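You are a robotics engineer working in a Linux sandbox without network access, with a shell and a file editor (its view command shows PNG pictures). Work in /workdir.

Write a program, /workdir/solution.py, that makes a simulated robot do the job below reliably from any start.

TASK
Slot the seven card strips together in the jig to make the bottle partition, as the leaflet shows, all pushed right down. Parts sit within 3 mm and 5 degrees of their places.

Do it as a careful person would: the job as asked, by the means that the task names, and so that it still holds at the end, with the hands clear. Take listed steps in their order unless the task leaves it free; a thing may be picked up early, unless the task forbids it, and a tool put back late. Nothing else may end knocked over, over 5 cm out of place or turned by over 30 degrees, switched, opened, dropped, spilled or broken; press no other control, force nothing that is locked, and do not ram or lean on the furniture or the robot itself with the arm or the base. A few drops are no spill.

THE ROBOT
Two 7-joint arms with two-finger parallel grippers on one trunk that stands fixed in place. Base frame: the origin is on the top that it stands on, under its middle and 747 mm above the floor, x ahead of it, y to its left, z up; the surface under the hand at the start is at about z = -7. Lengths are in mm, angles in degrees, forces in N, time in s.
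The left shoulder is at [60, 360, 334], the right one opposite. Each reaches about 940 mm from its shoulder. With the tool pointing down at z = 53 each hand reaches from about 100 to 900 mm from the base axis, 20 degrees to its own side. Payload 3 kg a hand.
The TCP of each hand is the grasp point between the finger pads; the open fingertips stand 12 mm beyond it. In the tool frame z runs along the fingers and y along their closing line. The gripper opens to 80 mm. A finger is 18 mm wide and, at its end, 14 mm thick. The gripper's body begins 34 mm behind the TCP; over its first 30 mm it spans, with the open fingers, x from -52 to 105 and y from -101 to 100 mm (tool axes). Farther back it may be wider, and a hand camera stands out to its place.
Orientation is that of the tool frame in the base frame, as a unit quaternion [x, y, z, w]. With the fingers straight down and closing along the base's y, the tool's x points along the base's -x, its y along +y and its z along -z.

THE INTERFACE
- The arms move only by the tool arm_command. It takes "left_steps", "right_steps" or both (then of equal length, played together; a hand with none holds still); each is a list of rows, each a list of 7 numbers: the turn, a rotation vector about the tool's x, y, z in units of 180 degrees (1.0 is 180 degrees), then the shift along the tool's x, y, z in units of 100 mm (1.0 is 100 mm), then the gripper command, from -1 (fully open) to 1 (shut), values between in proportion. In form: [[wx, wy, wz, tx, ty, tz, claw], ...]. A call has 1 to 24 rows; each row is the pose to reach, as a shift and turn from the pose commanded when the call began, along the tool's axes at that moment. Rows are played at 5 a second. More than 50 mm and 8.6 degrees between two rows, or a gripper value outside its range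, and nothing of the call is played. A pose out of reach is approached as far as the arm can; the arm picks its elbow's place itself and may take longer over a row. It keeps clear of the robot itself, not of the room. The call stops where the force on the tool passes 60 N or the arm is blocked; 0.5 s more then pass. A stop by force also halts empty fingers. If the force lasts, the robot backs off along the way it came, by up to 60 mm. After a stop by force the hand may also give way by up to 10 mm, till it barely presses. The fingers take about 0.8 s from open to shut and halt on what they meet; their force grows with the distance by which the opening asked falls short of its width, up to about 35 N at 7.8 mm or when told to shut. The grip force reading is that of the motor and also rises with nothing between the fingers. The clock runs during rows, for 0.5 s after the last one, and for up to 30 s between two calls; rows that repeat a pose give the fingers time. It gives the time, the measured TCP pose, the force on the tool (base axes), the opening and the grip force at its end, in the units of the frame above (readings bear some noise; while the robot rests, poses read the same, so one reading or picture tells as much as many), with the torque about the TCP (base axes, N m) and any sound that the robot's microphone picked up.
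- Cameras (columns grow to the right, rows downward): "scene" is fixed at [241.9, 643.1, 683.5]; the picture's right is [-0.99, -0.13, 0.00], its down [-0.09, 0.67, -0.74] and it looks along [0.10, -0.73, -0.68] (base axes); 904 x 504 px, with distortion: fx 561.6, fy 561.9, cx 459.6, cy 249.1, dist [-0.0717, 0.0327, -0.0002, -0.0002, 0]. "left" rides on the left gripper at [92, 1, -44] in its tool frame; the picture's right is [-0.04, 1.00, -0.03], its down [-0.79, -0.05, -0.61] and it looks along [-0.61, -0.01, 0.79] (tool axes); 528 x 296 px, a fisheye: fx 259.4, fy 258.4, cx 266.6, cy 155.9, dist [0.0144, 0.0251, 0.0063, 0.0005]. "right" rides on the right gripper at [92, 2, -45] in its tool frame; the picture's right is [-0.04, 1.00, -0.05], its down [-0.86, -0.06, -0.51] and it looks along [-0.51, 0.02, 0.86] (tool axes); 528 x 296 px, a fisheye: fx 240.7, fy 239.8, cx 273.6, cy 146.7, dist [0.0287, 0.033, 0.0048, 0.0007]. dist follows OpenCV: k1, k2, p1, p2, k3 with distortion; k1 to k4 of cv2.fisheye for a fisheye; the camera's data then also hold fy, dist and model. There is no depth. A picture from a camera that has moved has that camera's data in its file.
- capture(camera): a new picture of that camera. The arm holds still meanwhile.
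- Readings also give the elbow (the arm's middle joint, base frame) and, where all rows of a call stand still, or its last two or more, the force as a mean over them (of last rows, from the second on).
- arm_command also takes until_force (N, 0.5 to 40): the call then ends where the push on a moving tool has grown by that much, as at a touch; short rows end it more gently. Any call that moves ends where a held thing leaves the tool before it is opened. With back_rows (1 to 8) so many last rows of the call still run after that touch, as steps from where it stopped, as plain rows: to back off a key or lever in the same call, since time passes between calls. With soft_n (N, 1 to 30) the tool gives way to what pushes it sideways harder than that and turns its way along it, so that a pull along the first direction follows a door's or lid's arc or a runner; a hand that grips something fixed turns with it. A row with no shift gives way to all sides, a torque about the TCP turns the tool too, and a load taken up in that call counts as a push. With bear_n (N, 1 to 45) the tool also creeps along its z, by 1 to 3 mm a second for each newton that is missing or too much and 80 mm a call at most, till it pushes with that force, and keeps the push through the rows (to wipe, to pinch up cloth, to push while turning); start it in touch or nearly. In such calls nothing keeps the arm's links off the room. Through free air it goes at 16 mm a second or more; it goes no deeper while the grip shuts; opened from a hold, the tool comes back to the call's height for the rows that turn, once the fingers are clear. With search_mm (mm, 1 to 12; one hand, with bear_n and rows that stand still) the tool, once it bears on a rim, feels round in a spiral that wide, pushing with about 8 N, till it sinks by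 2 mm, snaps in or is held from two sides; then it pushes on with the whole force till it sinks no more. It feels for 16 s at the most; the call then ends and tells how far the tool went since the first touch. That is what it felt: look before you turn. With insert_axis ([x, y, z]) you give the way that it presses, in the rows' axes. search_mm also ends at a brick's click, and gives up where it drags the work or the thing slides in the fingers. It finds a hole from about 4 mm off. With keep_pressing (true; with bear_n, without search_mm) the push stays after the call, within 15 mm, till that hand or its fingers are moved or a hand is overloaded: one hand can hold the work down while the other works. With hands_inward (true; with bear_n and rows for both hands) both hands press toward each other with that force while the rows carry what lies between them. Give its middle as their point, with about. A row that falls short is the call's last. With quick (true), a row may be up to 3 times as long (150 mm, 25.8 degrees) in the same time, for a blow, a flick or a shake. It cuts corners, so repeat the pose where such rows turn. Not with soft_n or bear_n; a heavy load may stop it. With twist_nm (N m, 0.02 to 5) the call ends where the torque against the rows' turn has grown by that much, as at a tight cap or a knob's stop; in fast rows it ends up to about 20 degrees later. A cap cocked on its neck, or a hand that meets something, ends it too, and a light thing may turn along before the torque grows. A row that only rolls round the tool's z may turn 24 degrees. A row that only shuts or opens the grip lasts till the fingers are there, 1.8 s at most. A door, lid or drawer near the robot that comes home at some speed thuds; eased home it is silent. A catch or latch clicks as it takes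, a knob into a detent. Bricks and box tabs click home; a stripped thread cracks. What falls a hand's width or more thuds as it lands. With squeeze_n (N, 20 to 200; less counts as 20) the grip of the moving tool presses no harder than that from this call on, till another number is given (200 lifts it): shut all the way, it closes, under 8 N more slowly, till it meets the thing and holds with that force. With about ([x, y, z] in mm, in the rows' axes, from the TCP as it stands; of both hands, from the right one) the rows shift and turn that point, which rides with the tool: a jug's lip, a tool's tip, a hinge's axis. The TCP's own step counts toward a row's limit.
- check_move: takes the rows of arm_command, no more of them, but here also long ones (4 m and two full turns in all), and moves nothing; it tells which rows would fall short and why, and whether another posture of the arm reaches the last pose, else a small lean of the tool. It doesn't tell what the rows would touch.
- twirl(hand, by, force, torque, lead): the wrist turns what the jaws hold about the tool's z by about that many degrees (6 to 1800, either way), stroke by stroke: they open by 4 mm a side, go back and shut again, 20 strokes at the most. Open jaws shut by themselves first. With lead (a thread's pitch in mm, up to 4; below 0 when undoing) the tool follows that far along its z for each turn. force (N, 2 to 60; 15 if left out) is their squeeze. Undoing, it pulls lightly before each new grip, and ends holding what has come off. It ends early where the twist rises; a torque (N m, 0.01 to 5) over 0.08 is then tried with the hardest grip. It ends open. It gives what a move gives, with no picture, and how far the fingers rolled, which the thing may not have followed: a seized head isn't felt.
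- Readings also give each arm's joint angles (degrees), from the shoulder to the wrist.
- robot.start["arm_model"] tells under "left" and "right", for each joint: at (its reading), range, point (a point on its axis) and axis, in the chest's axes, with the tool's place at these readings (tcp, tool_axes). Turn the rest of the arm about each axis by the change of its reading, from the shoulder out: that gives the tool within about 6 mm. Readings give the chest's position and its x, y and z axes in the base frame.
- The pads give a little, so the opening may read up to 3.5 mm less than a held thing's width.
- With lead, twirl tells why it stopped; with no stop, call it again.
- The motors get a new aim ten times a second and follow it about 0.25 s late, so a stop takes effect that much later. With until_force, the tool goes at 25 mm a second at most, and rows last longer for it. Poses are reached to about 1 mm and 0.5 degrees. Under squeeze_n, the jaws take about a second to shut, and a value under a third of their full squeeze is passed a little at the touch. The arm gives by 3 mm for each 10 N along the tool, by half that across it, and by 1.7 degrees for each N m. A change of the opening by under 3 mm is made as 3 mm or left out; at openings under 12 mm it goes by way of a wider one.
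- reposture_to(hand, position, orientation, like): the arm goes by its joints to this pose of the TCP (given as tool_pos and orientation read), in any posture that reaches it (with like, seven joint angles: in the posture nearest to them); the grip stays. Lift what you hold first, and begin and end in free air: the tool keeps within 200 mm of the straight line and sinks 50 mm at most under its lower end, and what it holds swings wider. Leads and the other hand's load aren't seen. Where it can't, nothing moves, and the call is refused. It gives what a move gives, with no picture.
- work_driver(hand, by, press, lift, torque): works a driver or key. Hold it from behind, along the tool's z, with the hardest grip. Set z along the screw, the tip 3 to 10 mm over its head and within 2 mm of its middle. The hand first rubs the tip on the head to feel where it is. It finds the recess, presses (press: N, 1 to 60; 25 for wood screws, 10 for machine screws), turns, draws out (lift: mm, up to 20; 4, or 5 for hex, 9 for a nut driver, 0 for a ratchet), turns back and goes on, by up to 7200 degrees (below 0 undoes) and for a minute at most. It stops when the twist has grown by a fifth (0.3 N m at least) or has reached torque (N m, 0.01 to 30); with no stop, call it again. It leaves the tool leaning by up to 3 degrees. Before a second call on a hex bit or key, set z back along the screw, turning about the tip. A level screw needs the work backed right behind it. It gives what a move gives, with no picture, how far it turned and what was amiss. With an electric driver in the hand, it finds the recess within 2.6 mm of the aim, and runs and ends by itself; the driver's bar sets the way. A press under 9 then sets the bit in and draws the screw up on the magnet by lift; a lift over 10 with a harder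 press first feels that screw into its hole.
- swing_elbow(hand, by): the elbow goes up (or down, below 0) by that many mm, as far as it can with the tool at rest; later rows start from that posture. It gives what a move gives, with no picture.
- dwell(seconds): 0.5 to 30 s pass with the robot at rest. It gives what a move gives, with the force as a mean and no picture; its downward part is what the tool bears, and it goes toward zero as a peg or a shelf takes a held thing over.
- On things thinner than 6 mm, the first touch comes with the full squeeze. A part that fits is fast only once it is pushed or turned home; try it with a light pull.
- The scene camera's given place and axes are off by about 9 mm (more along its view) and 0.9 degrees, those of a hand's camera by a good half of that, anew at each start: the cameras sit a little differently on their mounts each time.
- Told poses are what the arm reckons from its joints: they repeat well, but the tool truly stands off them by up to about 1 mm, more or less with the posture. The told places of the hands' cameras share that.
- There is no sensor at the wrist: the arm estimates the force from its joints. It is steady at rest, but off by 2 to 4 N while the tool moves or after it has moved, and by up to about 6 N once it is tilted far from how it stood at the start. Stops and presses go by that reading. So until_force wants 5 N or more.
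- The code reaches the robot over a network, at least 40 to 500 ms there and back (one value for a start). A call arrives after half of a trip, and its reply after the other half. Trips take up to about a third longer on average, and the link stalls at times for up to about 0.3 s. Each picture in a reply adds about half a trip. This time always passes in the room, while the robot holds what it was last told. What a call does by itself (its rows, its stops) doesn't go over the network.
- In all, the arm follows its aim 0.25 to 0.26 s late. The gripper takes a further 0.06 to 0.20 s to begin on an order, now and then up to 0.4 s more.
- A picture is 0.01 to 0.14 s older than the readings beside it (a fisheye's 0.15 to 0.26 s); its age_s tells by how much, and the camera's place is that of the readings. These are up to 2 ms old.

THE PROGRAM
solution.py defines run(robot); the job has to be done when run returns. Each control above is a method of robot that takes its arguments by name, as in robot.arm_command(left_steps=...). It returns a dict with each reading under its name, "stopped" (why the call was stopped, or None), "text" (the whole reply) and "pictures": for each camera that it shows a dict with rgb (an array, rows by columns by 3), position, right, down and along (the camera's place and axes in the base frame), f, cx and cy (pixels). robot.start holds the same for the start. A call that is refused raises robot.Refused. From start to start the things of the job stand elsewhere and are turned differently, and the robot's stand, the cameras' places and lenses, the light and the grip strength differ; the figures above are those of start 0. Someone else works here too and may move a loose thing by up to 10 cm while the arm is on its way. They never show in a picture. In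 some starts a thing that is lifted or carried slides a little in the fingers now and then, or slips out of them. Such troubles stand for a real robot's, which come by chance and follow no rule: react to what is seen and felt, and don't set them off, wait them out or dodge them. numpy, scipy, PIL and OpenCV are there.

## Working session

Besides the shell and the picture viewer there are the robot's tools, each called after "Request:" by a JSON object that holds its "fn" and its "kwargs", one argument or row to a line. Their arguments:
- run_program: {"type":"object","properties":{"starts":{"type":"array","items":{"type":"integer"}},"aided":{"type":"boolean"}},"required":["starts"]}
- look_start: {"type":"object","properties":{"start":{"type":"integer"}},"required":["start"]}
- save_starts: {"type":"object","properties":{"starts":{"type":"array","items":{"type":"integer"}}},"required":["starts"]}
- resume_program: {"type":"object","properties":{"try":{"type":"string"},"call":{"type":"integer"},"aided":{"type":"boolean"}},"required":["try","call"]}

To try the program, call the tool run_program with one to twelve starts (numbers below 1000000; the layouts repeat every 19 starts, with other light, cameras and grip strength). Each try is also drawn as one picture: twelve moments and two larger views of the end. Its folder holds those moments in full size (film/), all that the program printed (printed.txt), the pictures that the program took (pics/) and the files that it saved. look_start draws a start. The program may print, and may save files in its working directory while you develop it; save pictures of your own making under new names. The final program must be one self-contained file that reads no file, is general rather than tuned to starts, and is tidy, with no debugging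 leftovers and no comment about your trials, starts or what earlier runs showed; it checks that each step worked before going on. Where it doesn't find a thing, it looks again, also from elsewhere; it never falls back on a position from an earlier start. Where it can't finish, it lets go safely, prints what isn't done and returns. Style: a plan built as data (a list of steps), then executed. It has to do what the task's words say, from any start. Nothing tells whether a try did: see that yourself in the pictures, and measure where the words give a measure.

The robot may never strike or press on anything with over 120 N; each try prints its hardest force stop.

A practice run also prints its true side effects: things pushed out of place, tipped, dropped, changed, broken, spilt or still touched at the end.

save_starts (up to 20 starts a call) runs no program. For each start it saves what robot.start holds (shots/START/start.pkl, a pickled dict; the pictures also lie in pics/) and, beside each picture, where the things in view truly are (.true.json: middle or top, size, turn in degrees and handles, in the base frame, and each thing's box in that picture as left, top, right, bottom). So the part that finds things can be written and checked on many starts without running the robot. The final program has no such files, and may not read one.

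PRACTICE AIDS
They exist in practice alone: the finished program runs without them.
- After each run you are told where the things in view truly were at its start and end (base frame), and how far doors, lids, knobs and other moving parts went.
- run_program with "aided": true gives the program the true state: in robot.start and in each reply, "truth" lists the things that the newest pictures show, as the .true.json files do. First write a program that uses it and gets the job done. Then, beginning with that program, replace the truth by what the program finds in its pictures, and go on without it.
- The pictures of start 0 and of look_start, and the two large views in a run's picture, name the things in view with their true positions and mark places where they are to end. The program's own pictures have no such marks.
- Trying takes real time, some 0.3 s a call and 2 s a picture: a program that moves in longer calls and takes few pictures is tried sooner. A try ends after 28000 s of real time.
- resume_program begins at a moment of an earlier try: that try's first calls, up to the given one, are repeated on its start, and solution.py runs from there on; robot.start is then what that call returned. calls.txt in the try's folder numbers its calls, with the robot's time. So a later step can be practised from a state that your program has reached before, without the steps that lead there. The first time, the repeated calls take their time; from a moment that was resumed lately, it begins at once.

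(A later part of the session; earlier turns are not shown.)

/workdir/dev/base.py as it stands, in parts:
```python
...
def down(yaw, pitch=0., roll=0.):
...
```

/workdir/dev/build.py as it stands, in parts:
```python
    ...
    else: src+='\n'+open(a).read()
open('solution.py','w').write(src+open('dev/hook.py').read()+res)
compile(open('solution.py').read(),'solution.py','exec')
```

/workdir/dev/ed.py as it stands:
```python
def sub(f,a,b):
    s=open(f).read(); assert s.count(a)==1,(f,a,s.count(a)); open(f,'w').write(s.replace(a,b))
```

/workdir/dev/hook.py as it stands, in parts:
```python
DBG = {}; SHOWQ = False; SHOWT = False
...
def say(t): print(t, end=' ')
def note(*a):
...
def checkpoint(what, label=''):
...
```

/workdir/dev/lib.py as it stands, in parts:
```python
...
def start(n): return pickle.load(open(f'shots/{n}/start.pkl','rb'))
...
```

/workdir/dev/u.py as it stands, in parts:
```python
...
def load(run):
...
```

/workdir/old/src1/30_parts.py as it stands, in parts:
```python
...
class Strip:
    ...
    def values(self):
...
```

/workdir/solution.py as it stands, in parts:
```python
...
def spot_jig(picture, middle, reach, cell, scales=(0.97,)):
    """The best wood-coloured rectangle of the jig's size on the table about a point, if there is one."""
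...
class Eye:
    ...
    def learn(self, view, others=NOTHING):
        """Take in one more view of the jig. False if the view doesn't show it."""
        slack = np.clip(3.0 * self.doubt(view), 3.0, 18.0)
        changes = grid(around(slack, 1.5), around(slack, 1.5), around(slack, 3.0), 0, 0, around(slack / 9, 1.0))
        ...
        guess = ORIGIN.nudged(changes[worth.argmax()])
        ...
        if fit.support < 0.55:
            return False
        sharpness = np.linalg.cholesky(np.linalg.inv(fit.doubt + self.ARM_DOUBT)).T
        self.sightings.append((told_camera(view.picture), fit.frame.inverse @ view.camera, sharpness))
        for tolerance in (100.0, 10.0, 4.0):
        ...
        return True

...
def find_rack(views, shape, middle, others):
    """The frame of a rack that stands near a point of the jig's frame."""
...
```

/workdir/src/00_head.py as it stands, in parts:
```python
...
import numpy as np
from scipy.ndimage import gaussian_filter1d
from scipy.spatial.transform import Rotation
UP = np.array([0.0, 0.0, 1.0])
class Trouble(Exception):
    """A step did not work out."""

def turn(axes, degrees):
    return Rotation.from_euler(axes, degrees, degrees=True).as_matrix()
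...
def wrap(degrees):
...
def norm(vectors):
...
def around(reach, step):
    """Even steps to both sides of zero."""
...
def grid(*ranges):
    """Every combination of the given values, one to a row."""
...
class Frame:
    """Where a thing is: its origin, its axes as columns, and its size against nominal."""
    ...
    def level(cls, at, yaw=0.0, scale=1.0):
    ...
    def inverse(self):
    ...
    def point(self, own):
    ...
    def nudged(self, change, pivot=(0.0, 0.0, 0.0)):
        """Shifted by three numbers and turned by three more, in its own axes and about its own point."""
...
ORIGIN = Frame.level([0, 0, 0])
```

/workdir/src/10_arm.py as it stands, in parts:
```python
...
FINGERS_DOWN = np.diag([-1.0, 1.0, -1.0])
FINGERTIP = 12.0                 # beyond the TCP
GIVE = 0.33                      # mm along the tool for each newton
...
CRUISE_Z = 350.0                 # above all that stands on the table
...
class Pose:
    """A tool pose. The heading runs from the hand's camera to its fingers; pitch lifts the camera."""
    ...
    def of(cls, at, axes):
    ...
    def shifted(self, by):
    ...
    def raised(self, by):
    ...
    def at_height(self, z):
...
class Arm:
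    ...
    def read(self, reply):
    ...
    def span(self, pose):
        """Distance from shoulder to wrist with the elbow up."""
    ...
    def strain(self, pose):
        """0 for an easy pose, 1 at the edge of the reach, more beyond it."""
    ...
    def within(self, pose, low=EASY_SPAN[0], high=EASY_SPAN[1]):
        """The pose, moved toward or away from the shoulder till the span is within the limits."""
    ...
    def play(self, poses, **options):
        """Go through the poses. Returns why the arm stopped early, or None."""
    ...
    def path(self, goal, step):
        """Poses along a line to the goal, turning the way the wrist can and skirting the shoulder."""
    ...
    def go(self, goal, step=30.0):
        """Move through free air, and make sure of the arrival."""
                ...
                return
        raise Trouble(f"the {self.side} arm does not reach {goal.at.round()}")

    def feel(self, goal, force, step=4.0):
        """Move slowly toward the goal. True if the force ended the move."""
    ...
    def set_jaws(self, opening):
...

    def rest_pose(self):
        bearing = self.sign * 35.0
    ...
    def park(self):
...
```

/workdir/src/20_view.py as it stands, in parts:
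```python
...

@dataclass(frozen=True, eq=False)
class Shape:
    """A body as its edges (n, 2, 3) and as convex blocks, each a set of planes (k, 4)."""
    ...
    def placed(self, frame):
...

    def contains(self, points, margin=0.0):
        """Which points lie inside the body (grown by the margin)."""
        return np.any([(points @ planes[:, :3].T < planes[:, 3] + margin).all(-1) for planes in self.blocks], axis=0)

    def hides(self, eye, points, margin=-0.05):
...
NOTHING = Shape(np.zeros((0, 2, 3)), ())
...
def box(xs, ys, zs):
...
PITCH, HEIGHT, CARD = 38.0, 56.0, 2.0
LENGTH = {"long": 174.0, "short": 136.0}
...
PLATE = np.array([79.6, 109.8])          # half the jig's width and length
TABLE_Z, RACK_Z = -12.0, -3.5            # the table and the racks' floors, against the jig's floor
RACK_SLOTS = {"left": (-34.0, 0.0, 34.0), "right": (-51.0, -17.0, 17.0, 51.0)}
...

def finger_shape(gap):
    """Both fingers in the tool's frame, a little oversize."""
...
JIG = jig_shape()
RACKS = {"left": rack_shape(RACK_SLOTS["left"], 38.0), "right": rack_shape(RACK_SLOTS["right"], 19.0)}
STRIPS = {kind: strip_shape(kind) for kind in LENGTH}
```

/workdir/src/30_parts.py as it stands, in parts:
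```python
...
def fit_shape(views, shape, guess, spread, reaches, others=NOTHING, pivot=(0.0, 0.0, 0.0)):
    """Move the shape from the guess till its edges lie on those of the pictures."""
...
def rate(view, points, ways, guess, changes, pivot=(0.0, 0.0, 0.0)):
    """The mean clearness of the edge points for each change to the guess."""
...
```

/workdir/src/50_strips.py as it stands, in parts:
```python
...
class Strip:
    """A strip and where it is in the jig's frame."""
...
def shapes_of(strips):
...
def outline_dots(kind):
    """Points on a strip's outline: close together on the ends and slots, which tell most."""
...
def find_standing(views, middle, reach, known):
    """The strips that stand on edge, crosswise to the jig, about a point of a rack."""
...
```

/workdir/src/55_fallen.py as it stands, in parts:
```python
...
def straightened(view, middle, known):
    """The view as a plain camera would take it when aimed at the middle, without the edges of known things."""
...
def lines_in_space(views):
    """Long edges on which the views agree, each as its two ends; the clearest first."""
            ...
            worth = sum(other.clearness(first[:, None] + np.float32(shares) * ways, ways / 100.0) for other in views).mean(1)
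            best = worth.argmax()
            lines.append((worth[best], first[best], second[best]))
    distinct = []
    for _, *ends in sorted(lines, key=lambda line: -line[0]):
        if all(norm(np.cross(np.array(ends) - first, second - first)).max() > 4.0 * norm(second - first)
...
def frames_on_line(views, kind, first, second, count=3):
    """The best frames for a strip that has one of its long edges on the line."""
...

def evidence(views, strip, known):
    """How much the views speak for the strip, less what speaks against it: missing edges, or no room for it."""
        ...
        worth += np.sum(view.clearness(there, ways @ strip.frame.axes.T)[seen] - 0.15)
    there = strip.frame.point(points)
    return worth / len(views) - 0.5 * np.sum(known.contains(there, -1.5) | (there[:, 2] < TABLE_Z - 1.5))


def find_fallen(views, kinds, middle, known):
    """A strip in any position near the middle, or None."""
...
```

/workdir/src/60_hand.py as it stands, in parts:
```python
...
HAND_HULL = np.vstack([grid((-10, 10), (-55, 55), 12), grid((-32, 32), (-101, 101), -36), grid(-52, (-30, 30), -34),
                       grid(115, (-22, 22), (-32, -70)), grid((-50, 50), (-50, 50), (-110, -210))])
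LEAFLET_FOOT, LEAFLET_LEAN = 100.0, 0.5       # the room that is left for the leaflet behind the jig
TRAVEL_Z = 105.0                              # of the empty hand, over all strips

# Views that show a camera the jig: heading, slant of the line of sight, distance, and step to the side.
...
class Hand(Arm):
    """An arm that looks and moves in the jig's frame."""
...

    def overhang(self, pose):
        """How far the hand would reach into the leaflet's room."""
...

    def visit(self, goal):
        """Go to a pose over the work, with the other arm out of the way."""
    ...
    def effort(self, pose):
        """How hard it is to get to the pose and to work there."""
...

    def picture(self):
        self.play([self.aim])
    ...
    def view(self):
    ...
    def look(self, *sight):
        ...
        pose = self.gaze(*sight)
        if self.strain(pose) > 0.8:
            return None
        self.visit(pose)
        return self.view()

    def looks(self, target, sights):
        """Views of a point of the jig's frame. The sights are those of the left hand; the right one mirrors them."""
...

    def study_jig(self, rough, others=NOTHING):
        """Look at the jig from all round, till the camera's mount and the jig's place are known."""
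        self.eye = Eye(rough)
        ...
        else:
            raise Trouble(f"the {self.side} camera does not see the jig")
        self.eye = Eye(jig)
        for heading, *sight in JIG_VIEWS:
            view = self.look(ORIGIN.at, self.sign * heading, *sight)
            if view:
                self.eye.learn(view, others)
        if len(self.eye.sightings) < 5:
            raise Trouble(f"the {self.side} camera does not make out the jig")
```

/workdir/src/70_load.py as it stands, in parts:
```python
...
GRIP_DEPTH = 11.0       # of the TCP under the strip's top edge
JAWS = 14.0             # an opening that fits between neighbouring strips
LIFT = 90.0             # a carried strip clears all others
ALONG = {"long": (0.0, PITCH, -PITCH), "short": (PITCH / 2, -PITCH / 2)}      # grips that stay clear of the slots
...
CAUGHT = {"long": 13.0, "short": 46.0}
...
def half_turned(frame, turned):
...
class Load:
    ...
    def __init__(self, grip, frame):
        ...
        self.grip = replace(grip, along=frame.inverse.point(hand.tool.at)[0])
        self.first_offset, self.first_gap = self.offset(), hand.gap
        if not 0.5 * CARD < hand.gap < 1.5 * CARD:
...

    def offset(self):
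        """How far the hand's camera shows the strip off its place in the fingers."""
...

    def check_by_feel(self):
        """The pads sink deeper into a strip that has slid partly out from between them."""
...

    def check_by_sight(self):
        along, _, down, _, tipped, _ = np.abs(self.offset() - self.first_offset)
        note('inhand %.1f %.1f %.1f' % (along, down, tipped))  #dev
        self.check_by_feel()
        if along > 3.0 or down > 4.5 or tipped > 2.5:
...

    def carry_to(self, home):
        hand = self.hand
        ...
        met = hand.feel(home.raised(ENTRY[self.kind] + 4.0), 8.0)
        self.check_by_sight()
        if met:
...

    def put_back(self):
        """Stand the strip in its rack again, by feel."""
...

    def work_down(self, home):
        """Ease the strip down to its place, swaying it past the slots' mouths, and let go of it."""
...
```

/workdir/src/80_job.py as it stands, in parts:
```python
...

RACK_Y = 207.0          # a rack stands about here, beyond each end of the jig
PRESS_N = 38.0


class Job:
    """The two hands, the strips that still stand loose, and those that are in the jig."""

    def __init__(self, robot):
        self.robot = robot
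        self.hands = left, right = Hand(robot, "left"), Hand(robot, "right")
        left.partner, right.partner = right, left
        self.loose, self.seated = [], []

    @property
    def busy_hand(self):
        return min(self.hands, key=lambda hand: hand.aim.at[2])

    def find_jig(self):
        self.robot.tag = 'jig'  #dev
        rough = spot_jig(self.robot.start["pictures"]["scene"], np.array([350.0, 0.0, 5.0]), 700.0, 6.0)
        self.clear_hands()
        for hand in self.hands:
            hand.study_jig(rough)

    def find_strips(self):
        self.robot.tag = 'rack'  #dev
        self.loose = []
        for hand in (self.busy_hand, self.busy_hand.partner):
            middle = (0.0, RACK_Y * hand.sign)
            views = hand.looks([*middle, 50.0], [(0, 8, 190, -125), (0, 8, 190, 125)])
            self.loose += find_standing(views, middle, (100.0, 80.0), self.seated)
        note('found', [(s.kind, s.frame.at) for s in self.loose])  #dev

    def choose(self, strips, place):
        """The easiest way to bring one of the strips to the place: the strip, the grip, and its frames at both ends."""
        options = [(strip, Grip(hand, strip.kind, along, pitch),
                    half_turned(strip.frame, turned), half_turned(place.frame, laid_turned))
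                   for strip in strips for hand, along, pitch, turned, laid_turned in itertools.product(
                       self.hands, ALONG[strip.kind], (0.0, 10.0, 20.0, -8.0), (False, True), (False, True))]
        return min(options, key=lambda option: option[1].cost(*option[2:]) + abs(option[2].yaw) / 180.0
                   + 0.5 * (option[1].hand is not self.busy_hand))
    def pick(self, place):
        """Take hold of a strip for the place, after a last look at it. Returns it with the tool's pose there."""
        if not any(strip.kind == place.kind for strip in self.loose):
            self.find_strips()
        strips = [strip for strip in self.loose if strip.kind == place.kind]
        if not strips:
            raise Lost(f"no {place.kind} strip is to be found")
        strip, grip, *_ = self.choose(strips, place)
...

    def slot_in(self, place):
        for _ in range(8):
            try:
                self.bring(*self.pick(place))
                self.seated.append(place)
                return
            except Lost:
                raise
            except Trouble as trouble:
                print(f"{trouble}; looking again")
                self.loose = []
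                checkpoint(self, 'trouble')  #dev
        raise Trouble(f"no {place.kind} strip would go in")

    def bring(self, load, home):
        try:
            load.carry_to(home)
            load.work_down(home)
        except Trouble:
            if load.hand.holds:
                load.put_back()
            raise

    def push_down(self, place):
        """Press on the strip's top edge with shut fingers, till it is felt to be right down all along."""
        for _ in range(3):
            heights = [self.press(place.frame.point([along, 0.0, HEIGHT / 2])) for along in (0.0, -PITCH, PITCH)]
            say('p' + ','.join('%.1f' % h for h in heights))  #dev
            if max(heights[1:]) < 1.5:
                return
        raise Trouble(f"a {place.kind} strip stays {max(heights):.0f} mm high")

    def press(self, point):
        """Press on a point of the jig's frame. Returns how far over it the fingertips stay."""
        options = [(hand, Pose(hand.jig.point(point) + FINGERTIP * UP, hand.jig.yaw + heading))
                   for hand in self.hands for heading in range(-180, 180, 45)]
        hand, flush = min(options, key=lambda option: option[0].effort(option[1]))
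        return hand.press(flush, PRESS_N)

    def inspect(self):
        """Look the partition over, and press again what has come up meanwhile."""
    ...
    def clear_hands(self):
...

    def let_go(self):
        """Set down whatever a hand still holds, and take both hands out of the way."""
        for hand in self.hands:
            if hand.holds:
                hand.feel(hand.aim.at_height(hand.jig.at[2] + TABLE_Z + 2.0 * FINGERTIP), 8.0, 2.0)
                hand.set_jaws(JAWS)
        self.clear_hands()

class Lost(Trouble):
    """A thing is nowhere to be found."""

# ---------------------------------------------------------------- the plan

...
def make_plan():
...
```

View /workdir/v/m1.png

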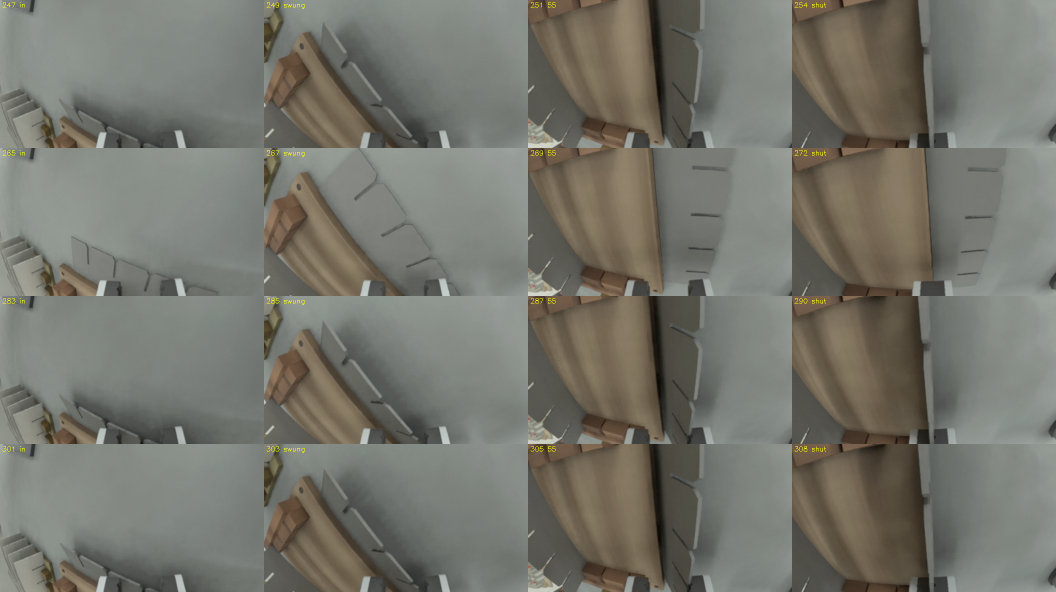

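```bash
cd /workdir && cp -r src src_v1 && python3 - <<'EOF'
import sys; sys.path.insert(0,'dev')
from ed import sub
f='src/20_view.py'
sub(f,'''    def contains(self, points, margin=0.0):
        """Which points lie inside the body (grown by the margin)."""
        return np.any([(points @ planes[:, :3].T < planes[:, 3] + margin).all(-1) for planes in self.blocks], axis=0)
''','''    def distance(self, points):
        """About how far the points lie outside the body."""
        return np.min([(planes[:, :3] @ points.T - planes[:, 3:]).max(0) for planes in self.blocks], axis=0)
''')
f='src/55_fallen.py'
sub(f,'''    there = strip.frame.point(points)
    return worth / len(views) - 0.5 * np.sum(known.contains(there, -1.5) | (there[:, 2] < TABLE_Z - 1.5))
''','''    there = strip.frame.point(points)
    no_room = (known.distance(there) < -1.5) | (there[:, 2] < TABLE_Z - 1.5) | (leaflet_depth(there) > 15.0)
    return worth / len(views) - 0.5 * no_room.sum()
''')
s=open(f).read(); s=s[:s.index('def find_fallen')]+'''def find_fallen(views, kinds, middle, known, expected=()):
    """A strip in any position near the middle, or None."""
    plain = [straightened(view, middle, known) for view in views]
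    guesses = [Strip(kind, frame) for line in lines_in_space(plain)[:6] for kind in kinds
               for frame in frames_on_line(plain, kind, *line)]
    guesses.sort(key=lambda strip: -evidence(plain, strip, known))
    guesses = guesses[:5] + [best_nearby(plain, strip) for strip in expected]
    fitted = [Strip(strip.kind, fit_shape(views, STRIPS[strip.kind], strip.frame, (3, 3, 3, 5, 3, 3), (3, 2, 2, 1.5),
                                          known).frame) for strip in guesses]
    best = max(fitted, key=lambda strip: evidence(plain, strip, known))
    DBG.update(plain=plain, worth=evidence(plain, best, known), best=best, guesses=[evidence(plain, strip, known) for strip in fitted])  #dev
    return best if evidence(plain, best, known) > 8.0 else None
'''
open(f,'w').write(s)
sub(f,'''def evidence(views''','''def best_nearby(views, strip):
    """The strip, shifted and turned a little in its plane to suit the views."""
    changes = grid(around(18.0, 1.5), 0, around(18.0, 1.5), 0, around(15.0, 1.5), 0)
    worth = sum(rate(view, *outline_dots(strip.kind), strip.frame, changes) for view in views)
    return Strip(strip.kind, strip.frame.nudged(changes[worth.argmax()]))


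def evidence(views''')
sub(f,'''            best = worth.argmax()
            lines.append((worth[best], first[best], second[best]))
''','''            best = worth.argmax()
            if leaflet_depth((first[best] + second[best]) / 2) < 0.0:
                lines.append((worth[best], first[best], second[best]))
''')
sub('src/20_view.py','''def finger_shape(gap):''','''def leaflet_depth(points):
    """How far points of the jig's frame lie within the room that is left for the leaflet, which leans behind it."""
    return points[..., 0] - 100.0 - 0.5 * (points[..., 2] - TABLE_Z)


def finger_shape(gap):''')
f='src/60_hand.py'
sub(f,'''LEAFLET_FOOT, LEAFLET_LEAN = 100.0, 0.5       # the room that is left for the leaflet behind the jig
TRAVEL_Z = 105.0                              # of the empty hand, over all strips
''','''HAND_UNDERSIDE = np.vstack([grid(around(33, 6.5), around(102, 6.8), -34), grid((-52, -45, -38), around(30, 6), -34),
                            grid(np.arange(38, 116, 7), around(22, 7), -32)])
ARM_ROOM, TRUNK_ROOM = 105.0, 50.0      # to keep from the axes of the arms' bases and of the trunk
TRAVEL_Z, CARRY_Z = 105.0, 135.0        # the empty hand clears all strips, and so does a strip in the hand
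JAWS = 14.0                             # an opening that fits between neighbouring strips
''')
s=open(f).read(); a=s.index('    def overhang(self'); b=s.index('    def visit(self')
s=s[:a]+'''    def evasions(self, pose):
        """The shifts that would keep the hand off the leaflet, the arms' bases and the trunk."""
        hull = pose.frame.point(HAND_HULL)
        low = ((hull - self.jig.at) @ self.jig.axes)[hull[:, 2] < CRUISE_Z - 35.0]
        yield -np.max(leaflet_depth(low), initial=0.0) * self.jig.axes[:, 0]
        for axis, room in ((self.shoulder, ARM_ROOM), (self.partner.shoulder, ARM_ROOM), (ORIGIN.at, TRUNK_ROOM)):
            away = min((hull - axis) * [1.0, 1.0, 0.0], key=norm)
            yield away * max(room / norm(away) - 1.0, 0.0)

    def overhang(self, pose):
        return sum(map(norm, self.evasions(pose)))

    def cleared(self, pose):
        return pose.shifted(sum(self.evasions(pose))) if self.eye else pose

    def fits(self, pose, gap, obstacles):
        """Whether the arm reaches the pose, and the hand has room there with this opening."""
        x, share, z = grid((-9, -3, 3, 9), np.linspace(0, 1, 4), np.linspace(FINGERTIP, -30, 7)).T
        finger = np.column_stack([x, gap / 2 + share * np.interp(z, (-20, 0), (27, 14)), z])
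        points = (self.jig.inverse @ pose.frame).point(np.vstack([finger, finger * [1, -1, 1], HAND_UNDERSIDE]))
        return self.strain(pose) < 0.9 and self.overhang(pose) < 5.0 and obstacles.distance(points).min() > 2.6

'''+s[b:]
a=s.index('    def picture(self')
s=s[:a]+'''    def touch(self, near, force):
        """Lower the fingers onto what lies about at the pose, and bear on it. Returns the pose of the touch."""
        self.visit(near)
        if not self.feel(near.raised(10.0), 8.0):
            self.feel(near.raised(-15.0), 6.0, 1.5)
        self.play([self.aim] * 3, bear_n=force)
        self.aim = near.at_height(self.pose.at[2] - GIVE * self.force[2])
        return near.at_height(self.pose.at[2])

    def set_down(self, goal):
        """Stand the held strip down by feel, and let go of it."""
        if norm((self.aim.at - goal.at)[:2]) > 15.0 or abs(wrap(self.aim.heading - goal.heading)) > 10.0:
            self.go(self.aim.at_height(self.jig.at[2] + CARRY_Z), 15.0)
            self.visit(goal.at_height(self.aim.at[2]))
        if not self.feel(goal.raised(20.0), 8.0):
            self.feel(goal.raised(-15.0), 8.0, 2.0)
        self.set_jaws(JAWS)

'''+s[a:]
s=s.replace('''        if self.strain(pose) > 0.8:
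            return None
        self.visit(pose)
        return self.view()
''','''        if self.strain(pose) < 0.8 and self.overhang(pose) < 5.0:
            with suppress(OutOfReach):
                self.visit(pose)
                return self.view()
        return None
''')
open(f,'w').write(s)
sub('src/00_head.py','''def turn(axes''','''class OutOfReach(Trouble):
    """An arm fell short of a pose."""


def turn(axes''')
sub('src/00_head.py','import gaussian_filter1d','import gaussian_filter1d, grey_erosion')
sub('src/10_arm.py','raise Trouble(f"the {self.side} arm does not reach','raise OutOfReach(f"the {self.side} arm does not reach')
f='src/70_load.py'
s=open(f).read()
def cut(s,a,b): return s[:s.index(a)]+s[s.index(b):]
s=cut(s,'    def offset(self','    def check_by_feel'); s=cut(s,'    def check_by_sight','    def carry_to'); s=cut(s,'    def put_back','    def work_down')
s=s.replace('self.check_by_sight()','self.check_by_feel()').replace('check_by_feel','check_hold').replace('self.first_offset, self.first_gap = self.offset(), hand.gap','self.first_gap = hand.gap')
s=s.replace("JAWS = 14.0             # an opening that fits between neighbouring strips\n","")
open(f,'w').write(s)
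EOF
cat > src/75_rescue.py <<'EOF'


# ---------------------------------------------------------------- picking up a strip that has fallen

# The trunk's foot and bracket and the arms' base plates, in the base frame; the rest of the bench, in the jig's.
ROBOT_FEET = (box((-52, 52), (-52, 52), (-30, 75)) + box((0, 78), (-30, 30), (-30, 115))
              + box((-90, 152), (255, 465), (-30, 10)) + box((-90, 152), (-465, -255), (-30, 10)))
OTHERS_ROOM = sum((box(xs, ys, (-30, 15)) for xs, ys in (
    ((-500, 500), (300, 900)), ((-500, 500), (-900, -310)), ((105, 500), (-900, 900)))), NOTHING)
TEETH = {"long": (0.0, 38.0, -38.0, 73.0, -73.0), "short": (19.0, -19.0, 54.0, -54.0)}
BESIDE_JIG = -PLATE[0] - HEIGHT / 2 - 3.0      # the middle of a strip that lies along the jig's near side

# Tipping a flat strip up about its foot at the jig's side. One finger lifts the free edge, the other takes over with
# its tip well under it, and the first swings across, so that the strip rises between the two.
# A stage is a push (N) with keys: the rows that lead there, the strip's angle, the slack to its edge, the tool's
# pitch, yaw and bank, and the point of the fingers that bears: how far aside, and how far up from their tips.
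TIPPING_GAP = 30.0
TIPPING_START = (0.5, 14.0, 16, 0, 0, -28.5, 0.0)
TIPPING = [(0, [(6, 0.5, 1.0, 16, 0, 0, -28.5, 0.0), (1, 0.5, 2.0, 16, 4, 0, -28.5, 0.0),
                (1, -1, 1.5, 16, 4, 0, -28.5, 0.0)]),
           (7, [(1, -1, 0.0, 16, 4, 0, -28.5, 0.0), (4, -1, 0.0, 16, 4, 0, -28.5, 0.0)]),
           (7, [(9, 16, 0.0, 16, 4, -13.5, -28.5, 0.0)]),
           (7, [(3, 16, 0.0, 16, 0, -13.5, -28.5, 0.0), (1, 16, 0.0, 16, 0, -13.5, 28.5, 13.6),
                (3, 16, 0.0, 15, -4, -13.5, 28.5, 13.6)]),
           (7, [(7, 23, 0.0, 10, -4, -24, 28.5, 13.6)]),
           (7, [(3, 23, 0.0, 10, 0, -24, 28.5, 13.6), (1, 23, 0.0, 10, 0, -24, 15.0, 7.6),
                (3, 23, 0.0, 10, 6, -24, 15.0, 7.6)]),
           (6, [(16, 34, 0.0, 16, 55, -24, 15.0, 7.6)]),
           (0, [(1, 34, 0.5, 16, 55, -24, 15.0, 7.6), (18, 55, 0.5, -10, 90, 0, 15.0, 7.6)]),
           (0, [(10, 72, 0.0, 0, 90, 0, 15.0, 20.0)])]


@dataclass(frozen=True, eq=False)
class Tipping:
    """A way to tip a strip up: by which hand, where along the jig's side, and which way round the hand swings."""
    hand: Hand
    y: float
    sense: float

    def inward(self, angle):
        return self.hand.jig.axes @ turn("y", angle)[:, 0]

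    def pose(self, angle, slack, pitch, yaw, bank, aside, up):
        jig, aside = self.hand.jig, self.sense * aside
        axes = jig.axes @ turn("YZX", [pitch, self.sense * yaw, self.sense * bank]) @ FINGERS_DOWN
        foot = jig.point([-PLATE[0], self.y, TABLE_Z]) + 1.04 * aside * jig.axes[:, 1]
        edge = foot - (HEIGHT * jig.scale + slack) * self.inward(angle)
        return Pose.of(edge - axes @ [-9.0, aside, FINGERTIP - up], axes)

    @cached_property
    def keys(self):
        return [self.pose(*TIPPING_START)] + [self.pose(*keys[-1][1:]) for _, keys in TIPPING]

    def fits(self, obstacles):
        return all(self.hand.fits(pose, TIPPING_GAP, obstacles) for pose in self.keys[::-1])

    def cost(self):
        return sum(self.hand.strain(pose) + abs(self.hand.span(pose) - 470.0) / 300.0 for pose in self.keys)

    def perform(self):
        hand, last = self.hand, TIPPING_START
        hand.opening = TIPPING_GAP
        rise = hand.touch(self.keys[0], 5.0).at[2] - self.pose(0.0, *last[1:]).at[2]
        hand.play([self.keys[0].raised(rise)] * 2)
        for push, keys in TIPPING:
            inward = hand.aim.axes.T @ self.inward((last[0] + keys[-1][1]) / 2)
            poses = []
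            for rows, *key in keys:
                poses += [self.pose(*values).raised(rise) for values in np.linspace(last, key, rows + 1)[1:]]
                last = key
            if hand.play(poses, **(dict(bear_n=push, insert_axis=inward.tolist()) if push else {})):
                raise Trouble("the hand was stopped while tipping a strip up")
            if norm(hand.pose.at - poses[-1].at) > 6.0:
                raise Trouble("the fingers lost the edge of the strip that they were tipping up")
        hand.set_jaws(0.0)


def lying_frame(frame):
    """The level frame of a lying strip, with x from its bottom edge to its top edge."""
    return Frame.level(frame.at, np.degrees(np.arctan2(frame.axes[1, 2], frame.axes[0, 2])))


def sliding_route(kind, start, goal_ys, obstacles, cell=8.0, step=10.0):
    """Level frames that lead a flat strip round the obstacles, till its bottom edge lies along the jig's side."""
    ranges = np.arange(0.0, 360.0, step), BESIDE_JIG + around(200.0, cell), around(320.0, cell)
    gaps = np.min([obstacles.distance(grid(*ranges[1:], TABLE_Z + height)) for height in (4.0, 50.0)], axis=0)
    nearness = np.exp(-np.maximum(gaps, -15.0) / 7.0).reshape(len(ranges[1]), -1)
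    window = around(96.0, cell)
    covered = ((np.abs(grid(window, window) @ turn("z", yaw)[:2, :2]) < [HEIGHT / 2 + 2, LENGTH[kind] / 2 + 8]).all(1)
               for yaw in ranges[0])
    toll = np.array([30.0 * cv2.dilate(nearness, np.uint8(area).reshape(len(window), -1)) for area in covered])
    toll[:, 0], toll[:, :, 0] = np.inf, np.inf

    def node(*values):
        return tuple(np.abs(marks - value).argmin() for marks, value in zip(ranges, values))
    goals = {node(180.0, BESIDE_JIG, y): y for y in goal_ys}
    moves, to_go = grid(*[(-1, 0, 1)] * 3).astype(int), np.full(toll.shape, np.inf)
    to_go[tuple(zip(*goals))] = 0.0
    for _ in range(90):
        to_go = np.minimum(to_go, toll + grey_erosion(to_go, structure=-norm(moves).reshape(3, 3, 3), mode="wrap"))
    here, route = node(start.yaw % 360.0, *start.at[:2]), [np.array([start.yaw, *start.at[:2]])]
    while here not in goals and len(route) < 90:
        nodes = (here + moves) % toll.shape
        best = np.argmin(to_go[tuple(nodes.T)] + 0.99 * norm(moves))
        here = tuple(nodes[best])
        route.append(route[-1] + moves[best] * [step, cell, cell])
    rest = np.array([wrap(180.0 - route[-1][0]), BESIDE_JIG - route[-1][1], goals.get(here, 0.0) - route[-1][2]])
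    route = np.repeat([route[0], *route, route[-1] + rest, route[-1] + rest], 2, axis=0)
    return [Frame.level([x, y, start.at[2]], yaw) for yaw, x, y in gaussian_filter1d(route, 1.2, 0, mode="nearest")]


class Rescue:
    """One step toward getting a fallen strip back into a rack."""

    def __init__(self, job, strip):
        self.job, self.hands, self.kind, self.frame = job, job.hands, strip.kind, strip.frame
        self.obstacles = job.obstacles

    def act(self):
        """Returns the frame that the strip should have now, or None if it stands in a rack."""
        if self.frame.point(STRIPS[self.kind].edges)[..., 2].max() > TABLE_Z + 7.0:
            grasp = next(self.grasps(), None)
            return self.lift(*grasp) if grasp else self.drag()
        lying = lying_frame(self.frame)
        if abs(lying.at[0] - BESIDE_JIG) < 4.0 and abs(wrap(lying.yaw - 180.0)) < 4.0:
            for tipping in self.tippings(lying.at[1]):
                return self.tip_up(tipping)
        return self.slide(lying)

    def grasps(self):
        """Ways to take the strip by its upper edge from above: the grip, the tool's pose and the jaws' opening."""
        options = []
        for hand, along, pitch, turned, depth in itertools.product(
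                self.hands, TEETH[self.kind], (0.0, 15.0), (False, True), (22.0, 12.0)):
            frame = half_turned(self.frame.nudged([0, 0, 0, 180.0 * (self.frame.axes[2, 2] < 0.0), 0, 0]), turned)
            lean = Rotation.from_matrix(frame.axes).as_euler("ZYX", degrees=True)[2]
            upright = frame.nudged([0, 0, 0, -lean, 0, 0], (0.0, 0.0, (HEIGHT - depth) / 2))
            tips = depth * (1.0 + np.cos(np.radians(lean))) / 2
            grip = Grip(hand, self.kind, along, pitch)
            held = upright.nudged([0, 0, GRIP_DEPTH + FINGERTIP - tips, 0, 0, 0])
            if abs(lean) < 58.0 and abs(frame.axes[2, 0]) < 0.5:
                opening = JAWS + depth * abs(np.sin(np.radians(lean)))
                options.append((grip.cost(held) - depth / 2 + self.job.whim(), grip, grip.pose(held), opening))
        for _, grip, pose, opening in sorted(options, key=lambda option: option[0]):
            if all(grip.hand.fits(pose, gap, self.obstacles) for gap in (opening, 0.0)):
                yield grip, pose, opening

    def lift(self, grip, pose, opening):
        say('lift')  #dev
        hand = grip.hand
        hand.opening = opening
        hand.visit(pose.raised(40.0))
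        if hand.feel(pose, 8.0) and hand.pose.at[2] > pose.at[2] + 4.0:
            raise Trouble(f"the fingers did not get round the fallen {self.kind} strip")
        hand.set_jaws(0.0)
        hand.play(hand.path(hand.aim.raised(25.0), 2.5))
        if self.frame.axes[2, 2] > 0.0:
            return self.job.shelve(grip)
        return self.lay_flat(grip)

    def lay_flat(self, grip):
        """Stand a strip that hangs upside down before the jig, and ease it over with its bottom edge toward it."""
        say('lay')  #dev
        hand = grip.hand
        stand = self.job.set_down(grip, [Frame.level([BESIDE_JIG - 40.0, y, TABLE_Z + HEIGHT / 2], 90.0)
                                         for y in around(120.0, 20.0)])
        hand.set_jaws(24.0)
        hand.go(hand.aim.shifted(32.0 * hand.jig.axes[:, 0]).raised(-6.0), 2.0)
        return stand.nudged([0, 0, 0, 90, 0, 0], -UP * HEIGHT / 2)

    def tippings(self, y):
        """Ways to tip up the strip if it lies there along the jig's side, the easiest first."""
        options = [Tipping(hand, y + slot, sense) for hand, slot, sense in itertools.product(
            self.hands, {"long": (-19.0, 19.0), "short": around(24.0, 8.0)}[self.kind], (1.0, -1.0))]
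        options.sort(key=lambda tipping: tipping.cost() + self.job.whim())
        return (tipping for tipping in options if abs(tipping.y) < 80.0 and tipping.fits(self.obstacles))

    def tip_up(self, tipping):
        say('tip')  #dev
        tipping.perform()
        along = (tipping.y - self.frame.at[1]) * tipping.sense
        return self.job.shelve(Grip(tipping.hand, self.kind, along, 0.0))

    def slide(self, lying):
        """Slide the flat strip over the table toward a place where it can be tipped up."""
        say('slide')  #dev
        goal_ys = [y for y in around(76.0, 19.0) if next(self.tippings(y), None)]
        if not goal_ys:
            raise Trouble(f"there is no room to tip up the fallen {self.kind} strip")
        route = sliding_route(self.kind, lying, goal_ys, self.obstacles)
        return self.draw([frame @ lying.inverse for frame in route], bear_n=9.0)

    def drag(self):
        """Draw the strip off what it lies on, toward the free table."""
        say('drag')  #dev
        corners = self.frame.point(STRIPS[self.kind].edges[:, 0])
        shifts = [Frame.level([-by, 0.0, 0.0]) for by in np.arange(0.0, max(corners[:, 0].max() + 95.0, 30.0), 5.0)]
        feet = ROBOT_FEET.placed(self.hands[0].jig.inverse)
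        return self.draw(list(itertools.takewhile(lambda shift: feet.distance(shift.point(corners)).min() > 0.0, shifts)))

    def draw(self, moves, **options):
        """Bear on the strip with the fingertips and take it through as many of the moves as the hand can follow."""
        options = []
        for hand, gap, pose, penalty in self.presses():
            tool, poses = hand.jig.inverse @ pose.frame, []
            for number, move in enumerate(moves):
                there = hand.jig @ move @ tool
                pose = Pose.of(there.at, there.axes)
                if gap == 0.0 and abs(move.yaw) > 20.0:
                    break
                if number % 3 == 0 and not hand.fits(pose.raised(3.0), gap, self.obstacles):
                    poses = poses[:-2]
                    break
                poses.append(pose)
            options.append((penalty + self.job.whim() - len(poses), hand, gap, poses))
        _, hand, hand.opening, poses = min(options, key=lambda option: option[0] + 1000.0 * (len(option[3]) < 4))
        if len(poses) < 4:
            raise Trouble(f"the fingers cannot get at the fallen {self.kind} strip")
        say(f'{len(poses)}/{len(moves)}')  #dev
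        hand.touch(poses[0], 6.0)
        sink = hand.aim.at[2] - poses[0].at[2]
        hand.play([pose.raised(sink) for pose in poses], **(options or dict(until_force=15.0)))
        hand.go(hand.aim.raised(20.0), 10.0)
        return moves[len(poses) - 1] @ self.frame

    def presses(self):
        """Ways to set the fingertips on the strip: the hand, the jaws' opening, the tool's pose and a penalty."""
        face = self.frame.point(grid(around(LENGTH[self.kind] / 2, 2.0), (-CARD / 2, CARD / 2), around(HEIGHT / 2, 2.0)))
        holds = [(80.0, side + skew, abs(skew) / 10.0) for side in (90.0, -90.0) for skew in (0.0, 20.0, -20.0)]
        holds += [(0.0, heading, 5.0) for heading in (0.0, 90.0, 180.0, -90.0)]
        for hand, along, (gap, heading, penalty) in itertools.product(self.hands, (0.0, -19.0, 19.0), holds):
            over = Frame.level(self.frame.point([along, 0.0, 0.0]), self.frame.yaw + heading)
            x, y, z = over.inverse.point(face).T
            under = (np.abs(x) < 10.0) & (np.abs(np.abs(y) - gap / 2 - 7.0) < 8.0)
            if under.any():
                at = hand.jig.point(over.at + z[under].max() * UP) + FINGERTIP * UP
                pose = Pose(at, hand.jig.yaw + over.yaw)
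                yield hand, gap, pose, penalty + abs(along) / 10.0 + hand.strain(pose)
EOF
python3 - <<'EOF'
f='src/80_job.py'
s=open(f).read()
def swap(s,a,b,new): return s[:s.index(a)]+new+s[s.index(b):]
s=swap(s,'RACK_Y =','    def choose(self','''RACK_Y = 207.0          # a rack stands about here, beyond each end of the jig
COUNT = {"long": 3, "short": 4}
PRESS_N = 38.0
SEARCH_SPOTS = np.vstack([grid(-20, around(220, 110), 15), grid(-150, around(160, 160), 0)])


class Job:
    """The two hands, the strips that still stand in the racks, and those that are in the jig."""

    def __init__(self, robot):
        self.robot = robot
        self.hands = left, right = Hand(robot, "left"), Hand(robot, "right")
        left.partner, right.partner = right, left
        self.racks, self.loose, self.seated = {}, [], []
        self.setbacks, self.dice = 0, np.random.default_rng(0)

    @property
    def busy_hand(self):
        return min(self.hands, key=lambda hand: hand.aim.at[2])

    @property
    def known(self):
        racks = (RACKS[side].placed(frame) for side, frame in self.racks.items())
        return sum(racks, JIG + shapes_of(self.loose + self.seated))

    @property
    def obstacles(self):
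        return self.known + OTHERS_ROOM + ROBOT_FEET.placed(self.busy_hand.jig.inverse)

    def whim(self):
        """A made-up cost that grows with each setback, so that what has failed is not just done again."""
        return 2.0 * self.setbacks * self.dice.random()

    def overviews(self):
        """Pictures of the whole bench, from one place after another."""
        yield self.robot.start["pictures"]["scene"]
        for hand, bearing in itertools.product(self.hands, (-45.0, -10.0, 25.0)):
            hand.partner.park()
            hand.park(bearing)
            yield self.robot.capture(camera="scene")["pictures"]["scene"]
            yield hand.picture()

    def find_jig(self):
        self.robot.tag = 'jig'  #dev
        for picture in self.overviews():
            rough = spot_jig(picture, np.array([350.0, 0.0, 5.0]), 700.0, 6.0)
            if rough:
                self.clear_hands()
                if all(hand.study_jig(rough) for hand in self.hands):
                    return
        raise Trouble("the jig is not to be found")

    def find_strips(self):
        self.robot.tag = 'rack'  #dev
        self.loose = []
        for hand in (self.busy_hand, self.busy_hand.partner):
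            middle = (0.0, RACK_Y * hand.sign)
            views = hand.looks([*middle, 50.0], [(0, 8, 190, -125), (0, 8, 190, 125)])
            self.loose += find_standing(views, middle, (100.0, 80.0), self.seated)
            if hand.side not in self.racks:
                self.racks[hand.side] = find_rack(views, RACKS[hand.side], middle, self.known)
        note('found', [(s.kind, s.frame.at) for s in self.loose])  #dev

''')
s=s.replace('''        if not any(strip.kind == place.kind for strip in self.loose):
            self.find_strips()
''','').replace('raise Lost(f"no {place.kind} strip is to be found")','raise Trouble(f"no {place.kind} strip stands in a rack")')
s=swap(s,'    def slot_in(self','    def push_down(self','''    def slot_in(self, place):
        for _ in range(8):
            try:
                self.bring(*self.pick(place))
                self.seated.append(place)
            except Trouble as trouble:
                print(f"Setback: {trouble}.")
                checkpoint((self, place), 'trouble')  #dev
                self.tidy_up(place)
            if place in self.seated:
                return
        raise Trouble(f"no {place.kind} strip would go in")

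    def bring(self, load, home):
        try:
            load.carry_to(home)
            load.work_down(home)
        except Trouble:
            if load.hand.holds:
                self.shelve(load.grip)
            raise

    def set_down(self, grip, frames):
        """Stand the held strip at the handiest of the frames, and return that one."""
        hand, obstacles = grip.hand, self.obstacles
        if not hand.holds:
            raise Trouble(f"the fingers do not hold the {grip.kind} strip")

        def cost(option):
            pose = grip.pose(half_turned(*option))
            return hand.effort(pose) + 10.0 * hand.strain(pose.raised(LIFT)) + 20.0 * (not hand.fits(pose, 0.0, obstacles))
        frame, turned = min(itertools.product(frames, (False, True)), key=cost)
        hand.set_down(grip.pose(half_turned(frame, turned)))
        return frame

    def shelve(self, grip):
        """Stand the held strip in a free slot of a rack."""
        slots = [rack @ Frame.level([0.0, y, RACK_Z + HEIGHT / 2])
                 for side, rack in self.racks.items() for y in RACK_SLOTS[side]]
        self.set_down(grip, [slot for slot in slots
                             if all(abs(strip.frame.at[1] - slot.at[1]) > 17.0 for strip in self.loose)])

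    def missing_kinds(self):
        there = [strip.kind for strip in self.loose + self.seated]
        return [kind for kind in COUNT if there.count(kind) < COUNT[kind]]

    def search(self, near, expected):
        """Look for a missing strip, first about the given point and then all over the work place."""
        near = np.clip(near, [-200.0, -240.0, 0.0], [0.0, 240.0, 15.0])
        for spot in [near, *sorted(SEARCH_SPOTS, key=lambda spot: norm(spot - near))]:
            strip = self.look_for_strip(spot, expected)
            if strip and norm((strip.frame.at - spot)[:2]) > 60.0:
                strip = self.look_for_strip(strip.frame.at, [strip])
            if strip:
                return strip
        return None

    def look_for_strip(self, spot, expected):
        hand = min(self.hands, key=lambda hand: abs(hand.span(Pose(hand.jig.point(spot + 120.0 * UP), 0.0)) - 450.0))
        hand.opening = 80.0
        self.robot.tag = f'fallen {self.robot.n}'  #dev
        views = hand.looks(spot, [(0, 8, 215, -115), (0, 35, 230, 0), (0, 8, 215, 115), (-70, 0, 210, 40)])
        strip = find_fallen(views, self.missing_kinds(), spot, self.known, expected) if len(views) > 1 else None
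        report(self, hand, spot, expected, strip)  #dev
        return strip

    def tidy_up(self, place):
        """Take stock after a setback, and stand what has fallen in a rack again, unless it fell into its place."""
        near, expected, self.setbacks = self.busy_hand.tool.at, [place], 0
        self.find_strips()
        for _ in range(24):
            strip = self.missing_kinds() and self.search(near, expected)
            if not strip:
                break
            if place not in self.seated and is_caught(strip, place):
                self.seated.append(place)
                self.push_down(place)
                continue
            checkpoint((self, place, strip), 'rescue')  #dev
            try:
                frame = Rescue(self, strip).act()
            except Trouble as trouble:
                print(f"Setback: {trouble}.")
                self.setbacks += 1
                self.busy_hand.let_go()
                frame = replace(strip.frame, at=self.busy_hand.tool.at)
            if frame:
                near, expected = frame.at, [strip, Strip(strip.kind, frame)]
            else:
                near, expected = self.busy_hand.tool.at, []
                self.find_strips()

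''')
s=swap(s,'    def let_go(self','# ---------------------------------------------------------------- the plan','''    def let_go(self):
        for hand in self.hands:
            hand.let_go()
        self.clear_hands()


''')
open(f,'w').write(s)
import sys; sys.path.insert(0,'dev')
from ed import sub
sub('src/70_load.py','''@dataclass(frozen=True, eq=False)
class Grip''','''def is_caught(strip, place):
    """Whether the strip stands in the slots of the place, so that it only wants pushing down."""
    own = place.frame.inverse @ strip.frame
    along, aside, height = own.point(-UP * HEIGHT / 2) + UP * HEIGHT / 2
    return (strip.kind == place.kind and own.axes[2, 2] > 0.97 and abs(own.axes[0, 0]) > 0.995
            and abs(along) < 4.0 and abs(aside) < 5.0 and height < CAUGHT[place.kind])


@dataclass(frozen=True, eq=False)
class Grip''')
f='src/60_hand.py'
sub(f,'''    def picture(self):''','''    def let_go(self):
        """Put down whatever the hand still holds, right where it is."""
        if self.holds:
            self.set_down(self.aim.at_height(self.jig.at[2] + TABLE_Z + 3.0 * FINGERTIP))

    def picture(self):''')
sub(f,'''        else:
            raise Trouble(f"the {self.side} camera does not see the jig")
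''','''        else:
            return False
''')
sub(f,'''        if len(self.eye.sightings) < 5:
            raise Trouble(f"the {self.side} camera does not make out the jig")''','''        return len(self.eye.sightings) >= 5''')
sub(f,"till the camera's mount and the jig's place are known.","to learn the camera's mount and the jig's place. False if it isn't there.")
sub(f,"def study_jig(self, rough, others=NOTHING)","def study_jig(self, rough)"); sub(f,"self.eye.learn(view, others)","self.eye.learn(view)")
s=open('src/10_arm.py').read()
s=s[:s.index('    def rest_pose')]+'''    def park(self, bearing=35.0):
        """Take the hand up high, and so far round to the arm's own side."""
        rest = Pose(self.shoulder + turn("z", self.sign * bearing)[:, 0] * 400.0, 0.0).at_height(CRUISE_Z)
        if norm(self.aim.at - rest.at) > 10.0:
            if self.aim.at[2] < CRUISE_Z - 10.0:
                self.go(self.within(self.aim.at_height(CRUISE_Z)), 45.0)
            self.go(rest, 40.0)
'''
open('src/10_arm.py','w').write(s)
open('dev/hook.py','a').write('''
_cases = []
def report(job, hand, spot, expected, strip):
    b = DBG.get('best'); T = {}
    for p in _spy.log[-4:]:
        for t in p['truth'] or []:
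            if 'strip' in t['name']: T[tuple(t['centre'])] = t
    T = [dict(t, at=hand.jig.inverse.point(t['centre'])) for t in T.values()]
    T = [t for t in T if all(norm(t['at']-k.frame.at) > 7 for k in job.loose+job.seated)]
    _cases.append(dict(tag=_spy.tag, kinds=job.missing_kinds(), spot=spot, T=T, racks={k: (f.at, f.axes) for k, f in job.racks.items()}, **{n: [(q.kind, q.frame.at, q.frame.axes) for q in L] for n, L in dict(loose=job.loose, seated=job.seated, expected=expected).items()}))
    _pickle.dump(_cases, open('cases.pkl', 'wb'))
    if b:
        t = min(T, key=lambda t: norm(t['at']-b.frame.at), default=None); tilt = np.degrees(np.arccos(b.frame.axes[2, 2]))
        bad = t and (norm(t['at']-b.frame.at) > 3.5 or abs(t['tilt']-tilt) > 8)
        m = '<%s%d,%d,%d t%d y%d w%d%s>' % ('' if strip else 'NONE ', *b.frame.at, tilt, b.frame.yaw, DBG['worth'], ' TRUE %d,%d,%d t%d' % (*t['at'], t['tilt']) if bad else '' if t else '?')
        say(m); note(m)
''')
EOF
cat > dev/x9.py <<'EOF'
PLACES = [s.arguments[0] for s in make_plan() if s.action is Job.slot_in]
def run(robot):
    rng = np.random.default_rng(int(abs(robot.start['pictures']['scene']['position'][0])*1000))
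    job = Job(robot); job.find_jig(); job.find_strips()
    n = rng.integers(0, 7); drops = {n: 0, min(n+1, 6): 0, max(n-1, 0): 0}
    bring = job.bring
    for i, place in enumerate(PLACES[:max(drops)+1]):
        if i in drops: robot.drop_in = int(rng.integers(13, 32)); print(f'\nDROP{i}', end=' ')
        try:
            job.slot_in(place)
            if place.kind == 'short': job.push_down(place)
        except Trouble as t: return print('FAILED', t)
        robot.drop_in = None
    job.inspect()
EOF
python3 dev/build.py dev/x9.py
```

```text
(no output)
```

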